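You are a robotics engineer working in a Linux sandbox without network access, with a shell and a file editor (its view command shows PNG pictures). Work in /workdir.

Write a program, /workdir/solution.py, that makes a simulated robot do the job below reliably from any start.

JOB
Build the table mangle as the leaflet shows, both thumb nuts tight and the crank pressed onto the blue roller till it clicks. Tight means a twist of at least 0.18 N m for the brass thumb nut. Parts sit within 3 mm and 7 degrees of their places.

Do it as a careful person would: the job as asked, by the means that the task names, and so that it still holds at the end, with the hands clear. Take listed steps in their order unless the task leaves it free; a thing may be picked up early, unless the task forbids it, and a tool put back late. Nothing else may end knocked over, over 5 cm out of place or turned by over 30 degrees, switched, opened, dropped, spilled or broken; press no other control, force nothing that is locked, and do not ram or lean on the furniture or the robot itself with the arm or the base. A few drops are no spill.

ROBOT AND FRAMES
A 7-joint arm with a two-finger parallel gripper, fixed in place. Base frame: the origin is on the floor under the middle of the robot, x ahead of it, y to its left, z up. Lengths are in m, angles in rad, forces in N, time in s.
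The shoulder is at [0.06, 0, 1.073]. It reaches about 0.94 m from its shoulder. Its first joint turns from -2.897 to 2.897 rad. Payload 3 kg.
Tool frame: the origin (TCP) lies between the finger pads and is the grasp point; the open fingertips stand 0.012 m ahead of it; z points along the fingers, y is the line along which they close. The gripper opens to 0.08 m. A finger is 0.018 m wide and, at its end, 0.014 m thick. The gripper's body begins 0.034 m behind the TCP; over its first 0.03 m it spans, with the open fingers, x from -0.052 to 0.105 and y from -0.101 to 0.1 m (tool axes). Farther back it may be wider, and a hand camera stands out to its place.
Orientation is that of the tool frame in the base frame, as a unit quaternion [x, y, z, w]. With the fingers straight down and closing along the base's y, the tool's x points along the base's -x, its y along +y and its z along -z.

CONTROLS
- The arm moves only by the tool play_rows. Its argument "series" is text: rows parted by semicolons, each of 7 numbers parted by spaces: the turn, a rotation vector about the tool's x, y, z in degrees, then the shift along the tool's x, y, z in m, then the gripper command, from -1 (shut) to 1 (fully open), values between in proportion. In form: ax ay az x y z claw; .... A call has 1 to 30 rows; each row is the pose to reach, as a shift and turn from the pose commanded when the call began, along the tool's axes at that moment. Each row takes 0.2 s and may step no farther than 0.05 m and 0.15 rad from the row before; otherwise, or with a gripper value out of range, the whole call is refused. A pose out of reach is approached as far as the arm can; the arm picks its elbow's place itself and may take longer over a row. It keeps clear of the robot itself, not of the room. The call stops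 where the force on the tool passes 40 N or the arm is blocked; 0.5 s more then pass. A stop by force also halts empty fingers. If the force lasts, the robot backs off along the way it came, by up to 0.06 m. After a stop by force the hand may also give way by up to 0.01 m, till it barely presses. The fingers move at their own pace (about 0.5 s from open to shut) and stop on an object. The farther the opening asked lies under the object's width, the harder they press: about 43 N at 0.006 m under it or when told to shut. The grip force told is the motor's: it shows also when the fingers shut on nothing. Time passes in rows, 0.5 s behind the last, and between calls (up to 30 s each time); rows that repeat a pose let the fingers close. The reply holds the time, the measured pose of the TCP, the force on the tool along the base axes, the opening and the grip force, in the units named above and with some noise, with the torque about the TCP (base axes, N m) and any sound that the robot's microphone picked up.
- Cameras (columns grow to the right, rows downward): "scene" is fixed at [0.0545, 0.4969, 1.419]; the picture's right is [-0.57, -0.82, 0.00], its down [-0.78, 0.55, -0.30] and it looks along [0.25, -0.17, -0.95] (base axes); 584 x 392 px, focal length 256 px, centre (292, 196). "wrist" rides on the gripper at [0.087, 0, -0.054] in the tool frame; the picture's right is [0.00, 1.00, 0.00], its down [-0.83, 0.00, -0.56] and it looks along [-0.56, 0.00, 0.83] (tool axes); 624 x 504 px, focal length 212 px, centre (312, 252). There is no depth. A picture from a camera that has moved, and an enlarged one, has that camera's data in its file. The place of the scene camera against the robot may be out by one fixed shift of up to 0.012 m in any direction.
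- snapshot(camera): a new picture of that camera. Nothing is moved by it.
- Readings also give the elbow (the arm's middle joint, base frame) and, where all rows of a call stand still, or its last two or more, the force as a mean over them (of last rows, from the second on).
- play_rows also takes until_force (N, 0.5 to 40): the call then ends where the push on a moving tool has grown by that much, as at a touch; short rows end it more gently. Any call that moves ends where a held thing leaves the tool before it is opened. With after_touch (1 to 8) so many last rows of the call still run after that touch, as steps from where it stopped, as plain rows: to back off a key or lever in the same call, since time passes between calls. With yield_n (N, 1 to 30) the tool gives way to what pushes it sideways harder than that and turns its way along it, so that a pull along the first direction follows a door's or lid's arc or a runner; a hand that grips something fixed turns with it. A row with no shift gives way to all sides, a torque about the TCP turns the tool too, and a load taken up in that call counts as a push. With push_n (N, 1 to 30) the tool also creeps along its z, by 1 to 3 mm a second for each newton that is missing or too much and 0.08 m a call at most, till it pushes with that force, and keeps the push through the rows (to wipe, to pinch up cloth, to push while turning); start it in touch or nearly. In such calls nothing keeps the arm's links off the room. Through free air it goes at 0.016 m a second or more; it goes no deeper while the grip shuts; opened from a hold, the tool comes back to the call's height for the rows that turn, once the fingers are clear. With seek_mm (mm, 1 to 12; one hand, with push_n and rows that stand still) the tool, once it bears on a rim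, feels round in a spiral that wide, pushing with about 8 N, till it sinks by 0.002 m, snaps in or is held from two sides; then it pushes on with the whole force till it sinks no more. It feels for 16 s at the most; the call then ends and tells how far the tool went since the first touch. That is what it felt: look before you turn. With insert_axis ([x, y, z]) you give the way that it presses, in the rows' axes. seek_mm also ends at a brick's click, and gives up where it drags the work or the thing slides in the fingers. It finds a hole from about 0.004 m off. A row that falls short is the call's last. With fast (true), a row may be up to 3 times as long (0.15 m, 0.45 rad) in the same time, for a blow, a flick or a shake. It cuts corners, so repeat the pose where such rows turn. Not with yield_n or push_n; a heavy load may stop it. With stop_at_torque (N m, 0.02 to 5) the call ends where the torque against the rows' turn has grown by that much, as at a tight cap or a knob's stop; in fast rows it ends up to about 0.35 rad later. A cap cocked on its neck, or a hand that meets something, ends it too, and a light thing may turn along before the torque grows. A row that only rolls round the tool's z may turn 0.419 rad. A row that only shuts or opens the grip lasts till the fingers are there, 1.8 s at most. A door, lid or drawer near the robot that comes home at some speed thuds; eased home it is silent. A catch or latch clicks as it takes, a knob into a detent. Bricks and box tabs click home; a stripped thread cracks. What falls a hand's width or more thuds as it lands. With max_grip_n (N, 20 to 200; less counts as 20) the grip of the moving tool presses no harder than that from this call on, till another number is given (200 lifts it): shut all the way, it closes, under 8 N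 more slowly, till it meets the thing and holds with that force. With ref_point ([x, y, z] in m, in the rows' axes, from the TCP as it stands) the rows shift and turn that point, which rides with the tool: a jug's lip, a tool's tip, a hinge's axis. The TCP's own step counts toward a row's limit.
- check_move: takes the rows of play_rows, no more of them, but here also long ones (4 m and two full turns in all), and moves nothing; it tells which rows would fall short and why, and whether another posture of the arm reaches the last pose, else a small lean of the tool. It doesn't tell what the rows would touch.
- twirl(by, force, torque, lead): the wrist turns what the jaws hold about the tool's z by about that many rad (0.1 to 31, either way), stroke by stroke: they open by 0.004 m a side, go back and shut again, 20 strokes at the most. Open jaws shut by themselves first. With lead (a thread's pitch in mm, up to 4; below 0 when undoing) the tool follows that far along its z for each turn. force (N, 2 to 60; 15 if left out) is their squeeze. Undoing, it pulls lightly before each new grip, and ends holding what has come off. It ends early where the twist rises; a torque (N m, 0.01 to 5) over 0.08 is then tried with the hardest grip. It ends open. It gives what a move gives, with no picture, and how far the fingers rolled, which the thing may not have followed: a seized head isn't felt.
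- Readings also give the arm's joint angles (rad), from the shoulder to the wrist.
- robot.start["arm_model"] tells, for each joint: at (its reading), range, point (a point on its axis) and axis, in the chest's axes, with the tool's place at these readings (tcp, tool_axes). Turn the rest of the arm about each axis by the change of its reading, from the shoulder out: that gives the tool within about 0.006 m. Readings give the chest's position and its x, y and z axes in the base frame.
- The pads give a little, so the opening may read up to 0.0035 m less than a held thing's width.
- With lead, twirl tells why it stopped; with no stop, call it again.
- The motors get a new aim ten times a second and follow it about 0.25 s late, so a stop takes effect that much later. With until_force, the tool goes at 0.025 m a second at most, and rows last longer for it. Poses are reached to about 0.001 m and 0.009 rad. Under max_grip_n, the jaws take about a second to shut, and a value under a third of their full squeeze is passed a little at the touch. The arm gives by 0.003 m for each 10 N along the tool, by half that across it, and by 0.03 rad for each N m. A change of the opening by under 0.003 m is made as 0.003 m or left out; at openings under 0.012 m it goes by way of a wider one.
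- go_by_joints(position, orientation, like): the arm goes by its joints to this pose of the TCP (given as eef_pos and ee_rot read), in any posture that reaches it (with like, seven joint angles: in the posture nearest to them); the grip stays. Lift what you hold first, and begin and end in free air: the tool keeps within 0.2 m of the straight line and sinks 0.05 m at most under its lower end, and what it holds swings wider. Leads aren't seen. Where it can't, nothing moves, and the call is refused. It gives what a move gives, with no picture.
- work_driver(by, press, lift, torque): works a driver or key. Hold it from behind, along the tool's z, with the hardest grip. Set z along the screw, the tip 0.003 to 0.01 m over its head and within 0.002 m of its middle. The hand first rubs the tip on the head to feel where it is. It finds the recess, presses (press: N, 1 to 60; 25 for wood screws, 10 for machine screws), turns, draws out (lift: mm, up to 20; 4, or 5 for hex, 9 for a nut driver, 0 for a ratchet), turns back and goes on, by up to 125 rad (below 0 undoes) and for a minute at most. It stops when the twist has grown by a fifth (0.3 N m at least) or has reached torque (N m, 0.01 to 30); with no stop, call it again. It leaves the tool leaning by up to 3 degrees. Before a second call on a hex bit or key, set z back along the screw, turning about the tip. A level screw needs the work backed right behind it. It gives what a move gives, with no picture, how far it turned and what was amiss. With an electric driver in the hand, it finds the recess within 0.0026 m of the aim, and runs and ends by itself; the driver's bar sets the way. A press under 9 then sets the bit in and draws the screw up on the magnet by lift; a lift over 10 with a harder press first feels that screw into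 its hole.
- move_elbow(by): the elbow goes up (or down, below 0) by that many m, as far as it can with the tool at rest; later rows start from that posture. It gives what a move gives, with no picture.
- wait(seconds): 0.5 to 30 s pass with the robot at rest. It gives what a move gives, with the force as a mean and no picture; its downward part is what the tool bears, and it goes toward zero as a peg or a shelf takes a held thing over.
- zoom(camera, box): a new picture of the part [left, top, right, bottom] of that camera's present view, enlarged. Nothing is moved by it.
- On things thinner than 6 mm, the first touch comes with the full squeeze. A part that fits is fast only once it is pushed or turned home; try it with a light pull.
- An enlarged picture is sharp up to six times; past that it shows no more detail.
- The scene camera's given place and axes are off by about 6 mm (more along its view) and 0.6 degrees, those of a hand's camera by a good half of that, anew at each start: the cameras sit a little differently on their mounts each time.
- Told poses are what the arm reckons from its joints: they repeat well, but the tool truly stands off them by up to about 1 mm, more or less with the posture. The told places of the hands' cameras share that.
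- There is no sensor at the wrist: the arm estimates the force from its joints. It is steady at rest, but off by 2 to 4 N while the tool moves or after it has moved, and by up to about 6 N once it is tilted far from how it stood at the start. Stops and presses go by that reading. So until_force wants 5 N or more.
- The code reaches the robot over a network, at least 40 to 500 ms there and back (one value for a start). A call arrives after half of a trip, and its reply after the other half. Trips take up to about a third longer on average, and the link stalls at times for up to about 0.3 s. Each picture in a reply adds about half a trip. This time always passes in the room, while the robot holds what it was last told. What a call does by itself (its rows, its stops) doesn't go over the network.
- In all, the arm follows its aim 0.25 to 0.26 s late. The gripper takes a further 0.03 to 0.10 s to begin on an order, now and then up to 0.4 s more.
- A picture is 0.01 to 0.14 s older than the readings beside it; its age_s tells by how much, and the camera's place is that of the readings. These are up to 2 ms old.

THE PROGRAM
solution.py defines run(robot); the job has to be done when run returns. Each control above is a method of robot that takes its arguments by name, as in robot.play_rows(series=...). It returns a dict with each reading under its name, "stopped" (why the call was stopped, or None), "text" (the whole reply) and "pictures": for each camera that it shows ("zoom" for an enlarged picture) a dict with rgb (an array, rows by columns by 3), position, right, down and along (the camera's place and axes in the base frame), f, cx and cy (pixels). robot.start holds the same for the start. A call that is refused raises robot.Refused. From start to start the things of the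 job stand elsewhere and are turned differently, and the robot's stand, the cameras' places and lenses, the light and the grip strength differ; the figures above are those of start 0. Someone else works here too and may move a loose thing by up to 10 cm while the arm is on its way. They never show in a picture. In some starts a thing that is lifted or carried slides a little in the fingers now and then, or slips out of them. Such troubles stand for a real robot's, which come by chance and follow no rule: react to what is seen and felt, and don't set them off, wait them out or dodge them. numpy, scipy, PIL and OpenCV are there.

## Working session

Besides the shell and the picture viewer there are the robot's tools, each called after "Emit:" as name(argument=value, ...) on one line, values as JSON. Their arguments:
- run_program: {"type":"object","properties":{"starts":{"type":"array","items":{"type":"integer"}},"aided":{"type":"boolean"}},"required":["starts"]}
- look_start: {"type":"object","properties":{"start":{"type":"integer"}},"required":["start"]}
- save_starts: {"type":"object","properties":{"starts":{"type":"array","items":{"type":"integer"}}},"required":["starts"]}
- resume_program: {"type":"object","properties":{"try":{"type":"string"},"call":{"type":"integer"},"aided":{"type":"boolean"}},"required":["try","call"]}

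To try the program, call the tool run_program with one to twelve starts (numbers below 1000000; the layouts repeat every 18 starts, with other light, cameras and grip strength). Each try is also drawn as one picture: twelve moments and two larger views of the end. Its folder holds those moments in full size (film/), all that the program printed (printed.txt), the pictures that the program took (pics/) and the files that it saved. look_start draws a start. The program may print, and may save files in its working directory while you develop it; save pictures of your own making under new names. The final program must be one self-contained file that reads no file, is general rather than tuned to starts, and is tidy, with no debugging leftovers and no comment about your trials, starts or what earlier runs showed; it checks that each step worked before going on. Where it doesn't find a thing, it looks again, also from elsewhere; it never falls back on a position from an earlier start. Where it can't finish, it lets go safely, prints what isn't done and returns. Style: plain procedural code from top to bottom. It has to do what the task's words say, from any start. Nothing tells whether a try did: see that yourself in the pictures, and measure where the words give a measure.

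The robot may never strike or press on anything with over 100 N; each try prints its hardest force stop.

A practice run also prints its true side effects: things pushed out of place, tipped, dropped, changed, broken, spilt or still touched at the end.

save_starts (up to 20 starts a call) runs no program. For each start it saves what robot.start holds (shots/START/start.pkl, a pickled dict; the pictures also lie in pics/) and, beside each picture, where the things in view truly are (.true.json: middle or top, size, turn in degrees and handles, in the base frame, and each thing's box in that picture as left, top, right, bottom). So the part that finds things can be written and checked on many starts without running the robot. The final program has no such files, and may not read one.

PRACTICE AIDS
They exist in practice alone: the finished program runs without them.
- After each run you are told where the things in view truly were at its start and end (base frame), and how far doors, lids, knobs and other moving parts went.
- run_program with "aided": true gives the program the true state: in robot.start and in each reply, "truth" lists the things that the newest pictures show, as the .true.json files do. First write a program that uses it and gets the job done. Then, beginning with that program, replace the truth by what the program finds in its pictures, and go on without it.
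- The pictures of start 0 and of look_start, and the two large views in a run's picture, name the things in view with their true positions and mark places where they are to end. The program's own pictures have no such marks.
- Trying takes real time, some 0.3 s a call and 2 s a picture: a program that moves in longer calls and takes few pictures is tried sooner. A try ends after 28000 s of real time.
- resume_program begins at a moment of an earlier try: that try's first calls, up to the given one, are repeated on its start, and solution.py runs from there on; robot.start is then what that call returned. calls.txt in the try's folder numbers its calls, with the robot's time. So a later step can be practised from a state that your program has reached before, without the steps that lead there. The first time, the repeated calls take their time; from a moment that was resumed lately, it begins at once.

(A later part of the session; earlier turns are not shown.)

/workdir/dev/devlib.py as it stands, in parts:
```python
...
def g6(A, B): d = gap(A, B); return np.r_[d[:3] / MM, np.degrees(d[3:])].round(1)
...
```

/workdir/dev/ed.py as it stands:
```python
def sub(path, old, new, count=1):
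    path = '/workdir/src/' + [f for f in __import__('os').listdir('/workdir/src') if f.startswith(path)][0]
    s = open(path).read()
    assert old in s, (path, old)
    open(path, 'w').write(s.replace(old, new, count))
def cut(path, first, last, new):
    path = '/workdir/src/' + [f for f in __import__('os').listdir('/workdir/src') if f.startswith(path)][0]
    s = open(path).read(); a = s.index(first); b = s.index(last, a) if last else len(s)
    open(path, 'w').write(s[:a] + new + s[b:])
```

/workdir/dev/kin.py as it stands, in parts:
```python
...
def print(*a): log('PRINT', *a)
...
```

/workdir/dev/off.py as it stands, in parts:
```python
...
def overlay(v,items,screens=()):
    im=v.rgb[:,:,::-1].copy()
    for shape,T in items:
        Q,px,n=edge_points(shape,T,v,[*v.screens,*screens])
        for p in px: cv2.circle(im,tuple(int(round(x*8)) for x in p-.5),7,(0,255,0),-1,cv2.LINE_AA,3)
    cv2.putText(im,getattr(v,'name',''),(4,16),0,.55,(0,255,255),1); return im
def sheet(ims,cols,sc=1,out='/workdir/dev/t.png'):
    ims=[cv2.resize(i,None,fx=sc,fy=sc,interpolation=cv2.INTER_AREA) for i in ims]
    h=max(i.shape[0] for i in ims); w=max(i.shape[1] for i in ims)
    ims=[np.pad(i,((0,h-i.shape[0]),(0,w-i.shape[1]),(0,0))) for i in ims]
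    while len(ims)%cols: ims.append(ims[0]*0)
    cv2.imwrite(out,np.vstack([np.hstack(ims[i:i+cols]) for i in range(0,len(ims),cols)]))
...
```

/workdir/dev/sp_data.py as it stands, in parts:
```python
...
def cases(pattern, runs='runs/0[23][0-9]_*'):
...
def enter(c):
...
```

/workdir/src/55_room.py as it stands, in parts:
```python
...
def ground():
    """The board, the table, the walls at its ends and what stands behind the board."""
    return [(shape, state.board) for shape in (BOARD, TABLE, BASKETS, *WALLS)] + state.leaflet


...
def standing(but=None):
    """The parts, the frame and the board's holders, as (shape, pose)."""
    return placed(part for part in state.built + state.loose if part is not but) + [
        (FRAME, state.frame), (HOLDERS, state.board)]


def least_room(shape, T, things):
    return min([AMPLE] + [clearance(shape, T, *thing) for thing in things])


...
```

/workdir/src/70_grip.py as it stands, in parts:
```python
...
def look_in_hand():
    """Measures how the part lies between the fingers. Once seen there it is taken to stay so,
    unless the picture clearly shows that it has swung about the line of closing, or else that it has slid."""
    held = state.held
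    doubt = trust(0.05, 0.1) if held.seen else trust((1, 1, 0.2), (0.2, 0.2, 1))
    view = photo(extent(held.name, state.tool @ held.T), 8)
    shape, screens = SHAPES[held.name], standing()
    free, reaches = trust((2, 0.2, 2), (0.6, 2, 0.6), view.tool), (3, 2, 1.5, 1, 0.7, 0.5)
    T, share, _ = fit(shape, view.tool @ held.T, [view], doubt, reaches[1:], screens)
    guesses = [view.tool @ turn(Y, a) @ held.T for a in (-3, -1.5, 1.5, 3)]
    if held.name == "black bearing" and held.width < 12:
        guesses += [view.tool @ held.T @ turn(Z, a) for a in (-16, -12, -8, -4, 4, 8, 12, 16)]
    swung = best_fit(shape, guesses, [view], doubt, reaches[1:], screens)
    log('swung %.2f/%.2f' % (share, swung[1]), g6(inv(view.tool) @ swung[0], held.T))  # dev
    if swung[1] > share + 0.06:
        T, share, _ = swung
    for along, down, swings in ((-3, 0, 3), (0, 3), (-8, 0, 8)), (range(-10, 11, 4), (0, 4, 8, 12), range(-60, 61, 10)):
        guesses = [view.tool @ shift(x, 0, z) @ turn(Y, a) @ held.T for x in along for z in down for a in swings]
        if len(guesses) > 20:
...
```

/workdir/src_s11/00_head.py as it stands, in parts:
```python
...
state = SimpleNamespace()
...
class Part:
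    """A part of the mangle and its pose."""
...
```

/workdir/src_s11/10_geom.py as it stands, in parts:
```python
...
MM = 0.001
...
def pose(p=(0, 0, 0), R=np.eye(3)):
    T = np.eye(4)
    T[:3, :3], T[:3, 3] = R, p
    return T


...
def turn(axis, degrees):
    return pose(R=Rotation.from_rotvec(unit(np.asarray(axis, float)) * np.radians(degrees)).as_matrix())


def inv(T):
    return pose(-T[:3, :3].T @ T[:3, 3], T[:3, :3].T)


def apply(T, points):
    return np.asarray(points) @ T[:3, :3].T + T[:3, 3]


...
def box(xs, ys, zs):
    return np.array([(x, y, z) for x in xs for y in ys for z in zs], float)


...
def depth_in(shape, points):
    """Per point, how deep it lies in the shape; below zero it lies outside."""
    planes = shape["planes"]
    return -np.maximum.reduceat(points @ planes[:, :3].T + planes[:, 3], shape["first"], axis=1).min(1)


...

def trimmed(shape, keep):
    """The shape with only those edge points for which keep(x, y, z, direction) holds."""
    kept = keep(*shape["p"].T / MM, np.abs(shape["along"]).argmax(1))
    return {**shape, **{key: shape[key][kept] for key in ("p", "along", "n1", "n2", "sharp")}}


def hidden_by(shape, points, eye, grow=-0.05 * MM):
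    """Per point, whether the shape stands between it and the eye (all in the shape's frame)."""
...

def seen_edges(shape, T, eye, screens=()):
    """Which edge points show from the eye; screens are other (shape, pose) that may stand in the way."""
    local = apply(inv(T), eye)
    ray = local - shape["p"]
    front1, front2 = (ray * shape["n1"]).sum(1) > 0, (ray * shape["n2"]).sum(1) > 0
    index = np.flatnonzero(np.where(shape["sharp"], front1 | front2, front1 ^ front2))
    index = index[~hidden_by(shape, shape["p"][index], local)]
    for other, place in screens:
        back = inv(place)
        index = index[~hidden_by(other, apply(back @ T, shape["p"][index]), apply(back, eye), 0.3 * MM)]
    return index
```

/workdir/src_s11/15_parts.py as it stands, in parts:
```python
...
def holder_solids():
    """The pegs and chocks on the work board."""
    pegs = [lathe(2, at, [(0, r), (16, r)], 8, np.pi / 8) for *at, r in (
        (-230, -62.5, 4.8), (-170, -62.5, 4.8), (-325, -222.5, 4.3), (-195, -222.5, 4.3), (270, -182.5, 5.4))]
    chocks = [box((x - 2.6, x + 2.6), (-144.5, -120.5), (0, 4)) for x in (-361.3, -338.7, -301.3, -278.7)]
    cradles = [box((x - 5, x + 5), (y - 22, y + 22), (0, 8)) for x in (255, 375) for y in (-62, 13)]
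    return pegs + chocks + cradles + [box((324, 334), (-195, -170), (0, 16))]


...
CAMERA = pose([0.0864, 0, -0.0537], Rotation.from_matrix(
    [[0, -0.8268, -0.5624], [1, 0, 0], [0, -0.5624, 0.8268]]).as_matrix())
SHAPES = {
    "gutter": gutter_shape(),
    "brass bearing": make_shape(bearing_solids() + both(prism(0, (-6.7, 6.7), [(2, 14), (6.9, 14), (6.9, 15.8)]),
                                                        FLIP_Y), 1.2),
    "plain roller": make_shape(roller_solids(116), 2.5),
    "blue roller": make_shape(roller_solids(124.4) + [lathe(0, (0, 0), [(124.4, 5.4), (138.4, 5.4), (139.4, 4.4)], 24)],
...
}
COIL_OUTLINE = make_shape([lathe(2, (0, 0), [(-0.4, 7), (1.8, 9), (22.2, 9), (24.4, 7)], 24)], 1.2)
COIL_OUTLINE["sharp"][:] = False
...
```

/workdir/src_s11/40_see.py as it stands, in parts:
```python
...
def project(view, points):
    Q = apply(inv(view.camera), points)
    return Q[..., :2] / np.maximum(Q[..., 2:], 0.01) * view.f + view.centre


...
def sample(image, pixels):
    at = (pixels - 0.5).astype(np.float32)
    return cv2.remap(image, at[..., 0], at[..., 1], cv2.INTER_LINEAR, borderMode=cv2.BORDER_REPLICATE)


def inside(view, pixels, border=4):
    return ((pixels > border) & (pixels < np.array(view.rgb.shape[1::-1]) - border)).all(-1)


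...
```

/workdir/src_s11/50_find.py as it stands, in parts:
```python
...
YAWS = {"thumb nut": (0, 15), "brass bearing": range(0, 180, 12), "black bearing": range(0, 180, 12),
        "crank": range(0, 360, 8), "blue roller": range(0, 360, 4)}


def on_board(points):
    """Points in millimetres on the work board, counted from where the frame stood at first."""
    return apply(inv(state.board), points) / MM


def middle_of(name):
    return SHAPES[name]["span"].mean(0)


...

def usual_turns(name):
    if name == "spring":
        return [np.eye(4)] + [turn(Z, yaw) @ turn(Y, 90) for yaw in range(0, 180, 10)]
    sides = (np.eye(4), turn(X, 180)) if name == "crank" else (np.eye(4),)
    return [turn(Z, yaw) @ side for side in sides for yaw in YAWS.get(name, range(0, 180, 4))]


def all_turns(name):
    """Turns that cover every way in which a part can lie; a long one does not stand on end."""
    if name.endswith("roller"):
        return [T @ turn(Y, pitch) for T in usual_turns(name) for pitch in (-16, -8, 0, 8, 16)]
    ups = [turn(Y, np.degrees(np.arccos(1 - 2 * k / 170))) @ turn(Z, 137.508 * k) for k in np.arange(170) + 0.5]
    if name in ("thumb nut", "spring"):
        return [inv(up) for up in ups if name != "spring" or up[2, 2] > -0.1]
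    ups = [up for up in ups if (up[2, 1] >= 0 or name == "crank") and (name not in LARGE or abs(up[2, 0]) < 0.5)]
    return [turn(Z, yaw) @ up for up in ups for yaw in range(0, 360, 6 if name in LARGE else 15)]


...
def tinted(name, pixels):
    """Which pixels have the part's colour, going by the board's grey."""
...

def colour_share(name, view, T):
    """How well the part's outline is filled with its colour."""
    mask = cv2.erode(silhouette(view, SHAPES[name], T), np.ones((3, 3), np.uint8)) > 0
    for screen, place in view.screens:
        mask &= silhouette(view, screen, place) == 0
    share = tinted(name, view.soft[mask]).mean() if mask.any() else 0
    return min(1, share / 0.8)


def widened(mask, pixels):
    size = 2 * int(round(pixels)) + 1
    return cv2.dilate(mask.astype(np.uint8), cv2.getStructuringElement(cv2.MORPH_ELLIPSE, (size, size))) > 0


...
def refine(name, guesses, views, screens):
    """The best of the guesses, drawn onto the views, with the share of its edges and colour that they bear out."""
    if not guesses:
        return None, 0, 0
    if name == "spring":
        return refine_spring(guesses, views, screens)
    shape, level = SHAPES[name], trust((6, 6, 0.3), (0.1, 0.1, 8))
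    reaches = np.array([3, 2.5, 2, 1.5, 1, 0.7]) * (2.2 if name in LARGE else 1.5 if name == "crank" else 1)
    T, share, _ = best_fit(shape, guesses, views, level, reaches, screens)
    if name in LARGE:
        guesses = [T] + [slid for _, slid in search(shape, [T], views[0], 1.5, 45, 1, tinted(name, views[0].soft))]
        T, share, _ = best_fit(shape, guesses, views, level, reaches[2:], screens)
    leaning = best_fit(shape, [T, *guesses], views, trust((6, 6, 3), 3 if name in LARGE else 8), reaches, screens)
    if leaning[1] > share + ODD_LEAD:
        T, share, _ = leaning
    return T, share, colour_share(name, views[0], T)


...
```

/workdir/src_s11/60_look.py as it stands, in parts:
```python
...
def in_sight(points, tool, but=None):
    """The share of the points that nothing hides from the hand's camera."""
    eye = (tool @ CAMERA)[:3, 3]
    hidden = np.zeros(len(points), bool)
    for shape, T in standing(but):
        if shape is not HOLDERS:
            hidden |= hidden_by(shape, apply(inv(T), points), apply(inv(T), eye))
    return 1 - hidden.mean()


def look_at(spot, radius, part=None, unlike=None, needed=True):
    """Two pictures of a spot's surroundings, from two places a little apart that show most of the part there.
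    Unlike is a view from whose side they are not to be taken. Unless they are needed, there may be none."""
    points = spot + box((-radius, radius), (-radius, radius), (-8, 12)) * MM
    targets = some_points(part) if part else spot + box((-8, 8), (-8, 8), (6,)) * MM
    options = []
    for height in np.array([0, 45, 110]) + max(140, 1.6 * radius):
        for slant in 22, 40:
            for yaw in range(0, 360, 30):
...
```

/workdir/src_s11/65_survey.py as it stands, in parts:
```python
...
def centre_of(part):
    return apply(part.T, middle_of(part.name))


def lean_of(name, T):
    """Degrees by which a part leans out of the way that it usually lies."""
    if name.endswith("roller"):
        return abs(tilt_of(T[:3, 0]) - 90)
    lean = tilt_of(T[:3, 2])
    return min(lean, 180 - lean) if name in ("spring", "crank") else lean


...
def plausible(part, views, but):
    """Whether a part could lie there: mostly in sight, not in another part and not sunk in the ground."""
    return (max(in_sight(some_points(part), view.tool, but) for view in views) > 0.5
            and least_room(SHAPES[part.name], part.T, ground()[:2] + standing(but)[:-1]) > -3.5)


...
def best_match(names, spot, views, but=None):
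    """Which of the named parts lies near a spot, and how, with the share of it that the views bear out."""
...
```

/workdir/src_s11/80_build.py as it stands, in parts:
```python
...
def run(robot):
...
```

```bash
cd /workdir; cat > /tmp/e4.py <<'EOF'
exec(open('/workdir/dev/ed.py').read())
sub('15', 'box((x - 5, x + 5), (y - 22, y + 22), (0, 8))', 'box((x - 6.5, x + 6.5), (y - 22, y + 22), (0, 8))')
sub('70', '''    guesses = [view.tool @ turn(Y, a) @ held.T for a in (-3, -1.5, 1.5, 3)]
''', '''    guesses = [view.tool @ turn(Y, a) @ held.T for a in ((-3, -1.5, 1.5, 3) if held.seen else (0,))]
''')
# rests
sub('50', '''        "crank": range(0, 360, 8), "blue roller": range(0, 360, 4)}
''', '''        "crank": range(0, 360, 8), "blue roller": range(0, 360, 4)}
TOPPLED = {"feed shelf": (74.4, -74.4, 180), "top bar": (141, -141, 180), "gutter": (180,)}
''')
cut('50', 'def usual_turns(name):', 'def all_turns', '''def usual_turns(name):
    """The turns in which a part lies flat; on a second search also those in which it lies when it has toppled."""
    if name == "spring":
        return [np.eye(4)] + [turn(Z, yaw) @ turn(Y, 90) for yaw in range(0, 180, 10)]
    rolls = (0, 180) if name == "crank" else (0, *TOPPLED.get(name, ())) if state.surveys > 1 else (0,)
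    return [turn(Z, yaw) @ turn(X, roll) for roll in rolls for yaw in YAWS.get(name, range(0, 180, 4))]


''')
cut('50', 'def colour_share(', 'def widened', '''def colour_share(name, views, T, screens):
    """How much of the part, so far as it shows, has its colour."""
    points, hits = apply(T, SHAPES[name]["filling"]), [np.zeros(3)]
    for view in views:
        pixels = project(view, points)
        shows = inside(view, pixels) & ~hidden(points, view.camera[:3, 3], [*view.screens, *screens])
        hits.append(tinted(name, sample(view.soft, pixels[None])[0, shows]))
    return min(1, np.concatenate(hits).mean() / 0.8)


''')
sub('50', 'colour_share(name, views[0], T)', 'colour_share(name, views, T, screens)')
sub('10', '''def seen_edges(shape''', '''def hidden(points, eye, screens):
    """Per point, whether any of the screens, given as (shape, pose), stands between it and the eye."""
    behind = [hidden_by(shape, apply(inv(T), points), apply(inv(T), eye), 0.3 * MM) for shape, T in screens]
    return np.any([np.zeros(len(points), bool), *behind], axis=0)


def seen_edges(shape''')
sub('10', '''    for other, place in screens:
        back = inv(place)
        index = index[~hidden_by(other, apply(back @ T, shape["p"][index]), apply(back, eye), 0.3 * MM)]
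    return index
''', '''    return index[~hidden(apply(T, shape["p"][index]), eye, screens)]
''')
cut('60', '''    eye = (tool @ CAMERA)[:3, 3]
    hidden = np.zeros''', 'def look_at', '''    return 1 - hidden(points, (tool @ CAMERA)[:3, 3], standing(but)[:-1]).mean()


''')
sub('15', '''COIL_OUTLINE = make''', '''for part_shape in SHAPES.values():
    part_shape["filling"] = filling_of(part_shape)
COIL_OUTLINE = make''')
sub('10', '''def trimmed(shape''', '''def filling_of(shape):
    """A few hundred points spread through a shape."""
    points = np.random.default_rng(0).uniform(*shape["span"], (4000, 3))
    return points[depth_in(shape, points) > 0.7 * MM][:400]


def trimmed(shape''')
EOF
python /tmp/e4.py; grep -n "hidden" src/*.py | head -20; cat > dev/sh1.py <<'EOF'
exec(open('/workdir/dev/sp_data.py').read())
def log(*a): LOG.append(' '.join(map(str,a)))
cs=[c for c in cases('truth feed shelf|match feed shelf','runs/037_start*') if c.call>590 and c.run[-3:] in('t98','102')]
ims=[]
for c in cs:
    if len(sys.argv)>1 and str(c.call) not in sys.argv[1:]: continue
    views=enter(c); LOG=[]; state.loose=[p for p in state.loose if p.name!='feed shelf']; state.built=[p for p in state.built if p.name!='feed shelf']; state.surveys=2
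    t=time.time(); m,s=best_match(['feed shelf'],c.spot,views)
    print(c.run,c.call,'was',c.got,c.score,'T',c.tilt,c.delta,'->',m and '%.2f lean %.0f'%(s,lean_of(m.name,m.T)), m and on_board(centre_of(m)).round(),LOG,'%.0fs'%(time.time()-t),flush=True)
    ims.append(overlay(views[0],[(SHAPES[m.name],m.T)] if m else [],standing()))
sheet(ims,5,0.5)
EOF
python dev/sh1.py 607 627 631 649 653 657 675 693 646 654 658 662 692 696 700 714 722 738
```

```text
src/10_geom.py:154:def hidden_by(shape, points, eye, grow=-0.05 * MM):
src/10_geom.py:165:def hidden(points, eye, screens):
src/10_geom.py:167:    behind = [hidden_by(shape, apply(inv(T), points), apply(inv(T), eye), 0.3 * MM) for shape, T in screens]
src/10_geom.py:177:    index = index[~hidden_by(shape, shape["p"][index], local)]
src/10_geom.py:178:    return index[~hidden(apply(T, shape["p"][index]), eye, screens)]
src/50_find.py:80:        shows = inside(view, pixels) & ~hidden(points, view.camera[:3, 3], [*view.screens, *screens])
src/60_look.py:20:    return 1 - hidden(points, (tool @ CAMERA)[:3, 3], standing(but)[:-1]).mean()
037_start102 607 was feed shelf 0.59 T 179 [-0.4 -1.5  1.1] -> 0.88 lean 178 [-205. -148.   30.] ['   feed shelf False e0.88 c1.00 lean 178 True', '   feed shelf True e0.57 c1.00 lean 175 False'] 16s
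037_start102 627 was None 0.5 T 180 [ 51.5 -87.2  61.1] -> None None ['   feed shelf False e0.43 c0.88 lean 76 False', '   feed shelf True e0.38 c0.74 lean 95 True'] 16s
037_start102 631 was None 0.5 T 180 [ 51.5 -87.2  61.1] -> None None ['   feed shelf False e0.42 c0.55 lean 74 True', '   feed shelf True e0.34 c0.83 lean 98 True'] 16s
037_start102 649 was None 0.5 T 180 [ -6.8   9.6 -19.7] -> 0.90 lean 180 [-119. -214.   28.] ['   feed shelf False e0.90 c1.00 lean 180 True', '   feed shelf True e0.48 c1.00 lean 161 False'] 16s
037_start102 653 was None 0.5 T 180 [  3.2  -4.3 -19.7] -> 0.91 lean 180 [-118. -214.   28.] ['   feed shelf False e0.91 c1.00 lean 180 True', '   feed shelf True e0.45 c1.00 lean 169 True'] 15s
037_start102 657 was None 0.5 T 180 [-22.3  38.5 -19.7] -> 0.87 lean 180 [-118. -214.   28.] ['   feed shelf False e0.87 c1.00 lean 180 True', '   feed shelf True e0.46 c1.00 lean 169 False'] 14s
037_start102 675 was None 0.5 T 180 [ -2.5   6.  -19.7] -> 0.89 lean 180 [-118. -215.   28.] ['   feed shelf False e0.89 c1.00 lean 180 True', '   feed shelf True e0.47 c1.00 lean 161 False'] 15s
037_start102 693 was None 0.5 T 180 [  3.8  -5.9 -19.7] -> 0.91 lean 180 [-118. -215.   28.] ['   feed shelf False e0.91 c1.00 lean 180 True', '   feed shelf True e0.56 c1.00 lean 169 False'] 15s
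037_start98 646 was None 0.5 T 58 [18.7 24.1 17.5] -> 0.57 lean 74 [ 14. -70.  27.] ['   feed shelf False e0.57 c1.00 lean 74 True', '   feed shelf True e0.55 c0.72 lean 16 False'] 15s
037_start98 654 was feed shelf 0.66 T 90 [-23.2 -14.7  -2.6] -> 0.63 lean 74 [ 11. -70.  27.] ['   feed shelf False e0.63 c1.00 lean 74 True', '   feed shelf True e0.63 c0.58 lean 6 False'] 14s
037_start98 658 was feed shelf 0.56 T 90 [-19.8 -18.7  -2.6] -> None None ['   feed shelf False e0.64 c0.77 lean 74 False', '   feed shelf True e0.54 c0.57 lean 16 False'] 14s
037_start98 662 was feed shelf 0.55 T 58 [ 4.6 -5.2  9. ] -> 0.52 lean 60 [ 34. -66.  42.] ['   feed shelf False e0.39 c1.00 lean 74 True', '   feed shelf True e0.56 c0.92 lean 60 True'] 15s
037_start98 692 was None 0.5 T 58 [13.8 16.  -2.3] -> None None ['   feed shelf False e0.63 c0.70 lean 0 False', '   feed shelf True e0.74 c0.66 lean 26 False'] 15s
037_start98 696 was None 0.5 T 58 [-14.6  39.6  -2.3] -> 0.55 lean 74 [ 10. -70.  27.] ['   feed shelf False e0.55 c1.00 lean 74 True', '   feed shelf True e0.69 c0.60 lean 26 False'] 14s
037_start98 700 was None 0.5 T 58 [ 50.5 -22.2  -2.3] -> 0.53 lean 74 [ 12. -73.  27.] ['   feed shelf False e0.53 c1.00 lean 74 True', '   feed shelf True e0.52 c0.63 lean 30 True'] 15s
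037_start98 714 was feed shelf 0.65 T 90 [-21.4 -14.4  -5.5] -> 0.52 lean 26 [ -3. -25.  46.] ['   feed shelf False e0.62 c0.74 lean 0 False', '   feed shelf True e0.80 c0.66 lean 26 True'] 14s
037_start98 722 was feed shelf 0.73 T 90 [-15.7 -19.   -5.1] -> 0.66 lean 26 [  7. -24.  45.] ['   feed shelf False e0.61 c0.81 lean 12 False', '   feed shelf True e0.80 c0.83 lean 26 True'] 14s
037_start98 738 was feed shelf 0.75 T 90 [-16.5 -18.1  -6.3] -> 0.65 lean 26 [ -1. -24.  45.] ['   feed shelf False e0.55 c0.80 lean 0 False', '   feed shelf True e0.78 c0.84 lean 26 True'] 12s
```

```bash
cd /workdir; cat > dev/sh2.py <<'EOF'
exec(open('/workdir/dev/sp_data.py').read())
def log(*a): pass
cs=[c for c in cases('truth feed shelf|match feed shelf','runs/037_start98') if c.call>640]
name='feed shelf'; S=SHAPES[name]; ims=[]
for c in cs:
    views=enter(c); state.loose=[]; state.built=[p for p in state.built if p.name!='feed shelf']; state.surveys=2
    R=turn(X,-58); T=state.frame@pose(np.array([11.4,-67,22])*MM-R[:3,:3]@middle_of(name),R[:3,:3])
    T2,e,col=refine(name,[T],views,standing())
    print(c.call,'%.2f %.2f'%(e,col),g6(T2,T).round(1),plausible(Part(name,T2),views,None),least_room(S,T2,ground()[:2]+standing()[:-1]))
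    ims.append(overlay(views[0],[(S,T2)],standing()))
sheet(ims[:12],4,0.6)
EOF
python dev/sh2.py
```

```text
646 0.70 1.00 [ 0.  -1.   0.3  0.7 -0.9 -0.1] True 0.6579060604792264
650 0.61 1.00 [-0.8 -1.4  0.1  0.   0.1  0.1] True 0.42461062055501075
654 0.82 1.00 [-0.7 -0.8  0.5  0.1 -0.1 -0.1] True 0.3288825849205035
658 0.79 1.00 [-0.5 -0.7  0.1  0.1 -0.1 -0. ] True 0.20256883862763975
662 0.75 1.00 [ 0.3 -1.4  0.6  0.  -0.  -0.1] True 1.001547467200727
692 0.76 1.00 [-0.4 -1.1  0.4  0.  -0.1 -0.1] True 0.65751932249343
696 0.80 1.00 [-0.4 -0.7  0.2  0.1 -0.1 -0. ] True 0.21517804353057834
700 0.80 1.00 [-0.4 -0.6  0.2  0.1 -0.  -0.1] True 0.2842413181606204
714 0.81 1.00 [-0.5 -0.7  0.3  0.1 -0.1 -0.1] True 0.30292236130360917
718 0.79 1.00 [-0.6 -0.8  0.2  0.1 -0.1 -0.1] True 0.2723967352498552
722 0.80 1.00 [-0.5 -0.8  0.2  0.   0.  -0.1] True 0.2741514447325011
726 0.76 1.00 [-0.5 -1.   0.3  0.   0.  -0.1] True 0.5100357285913182
730 0.76 1.00 [-0.5 -0.9  0.1  0.   0.  -0. ] True 0.37485819986782243
734 0.78 1.00 [-0.5 -0.8 -0.   0.   0.  -0.1] True 0.27018021560717975
738 0.79 1.00 [-0.5 -0.8  0.1  0.   0.  -0.1] True 0.24628724245473466
```

View /workdir/dev/t.png

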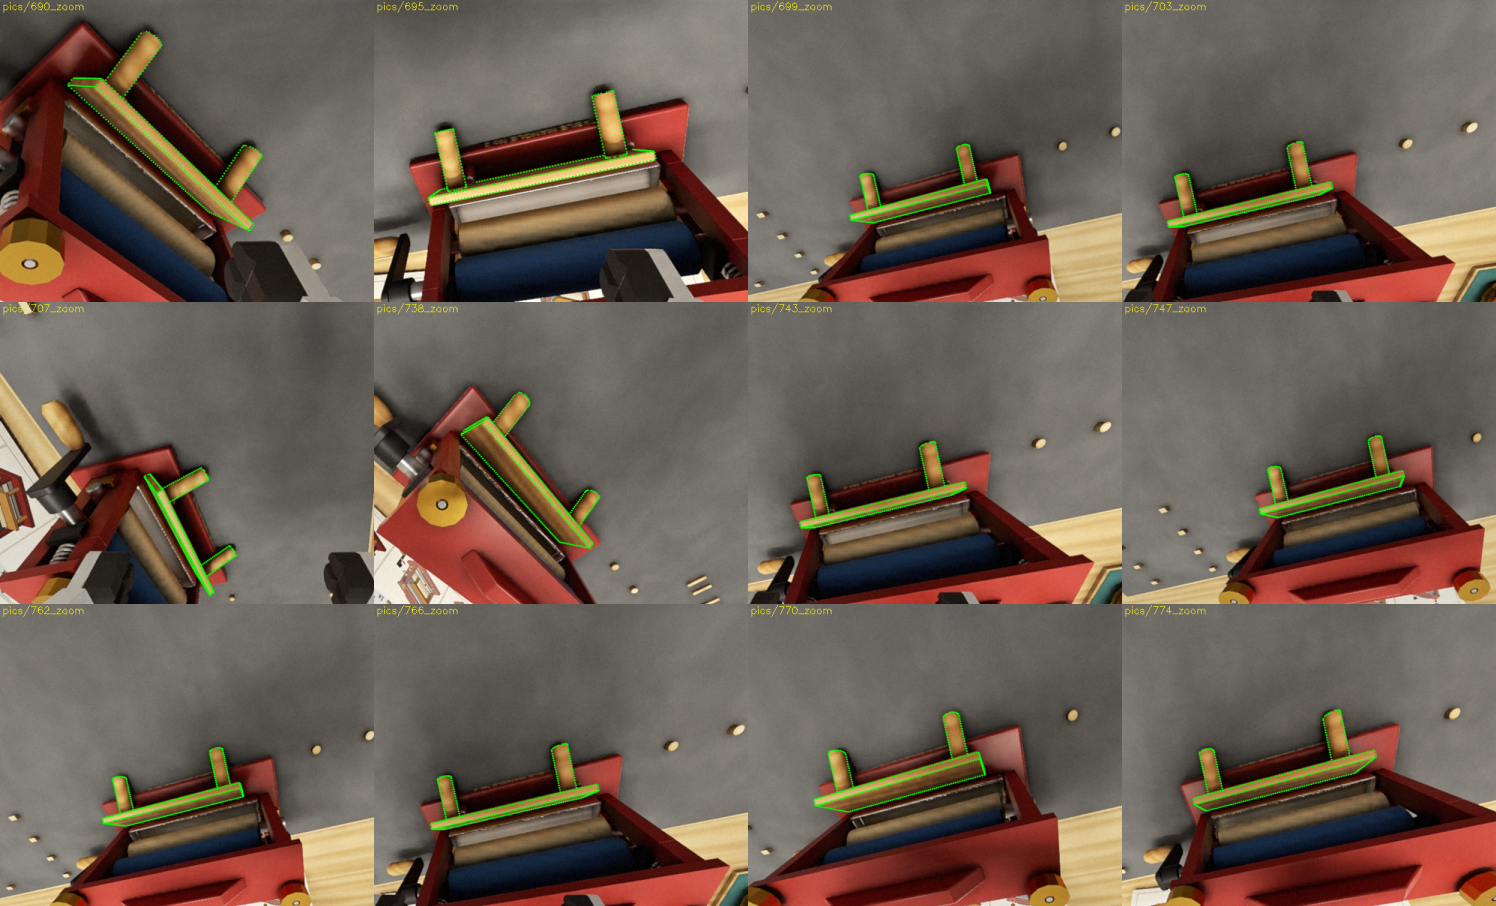

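```bash
cd /workdir; ls; wc -l src/*.py
```

```text
dev
pics
runs
shots
solution.py
src
src_s10
src_s11
src_s3
src_s4
src_s5
src_s6
src_s7
src_s8
src_s9
start0
    26 src/00_head.py
   178 src/10_geom.py
   113 src/15_parts.py
    79 src/20_kin.py
   128 src/30_move.py
   169 src/40_see.py
    69 src/45_frame.py
   248 src/50_find.py
   209 src/55_room.py
   125 src/60_look.py
   198 src/65_survey.py
   359 src/70_grip.py
   419 src/80_build.py
  2320 total
```

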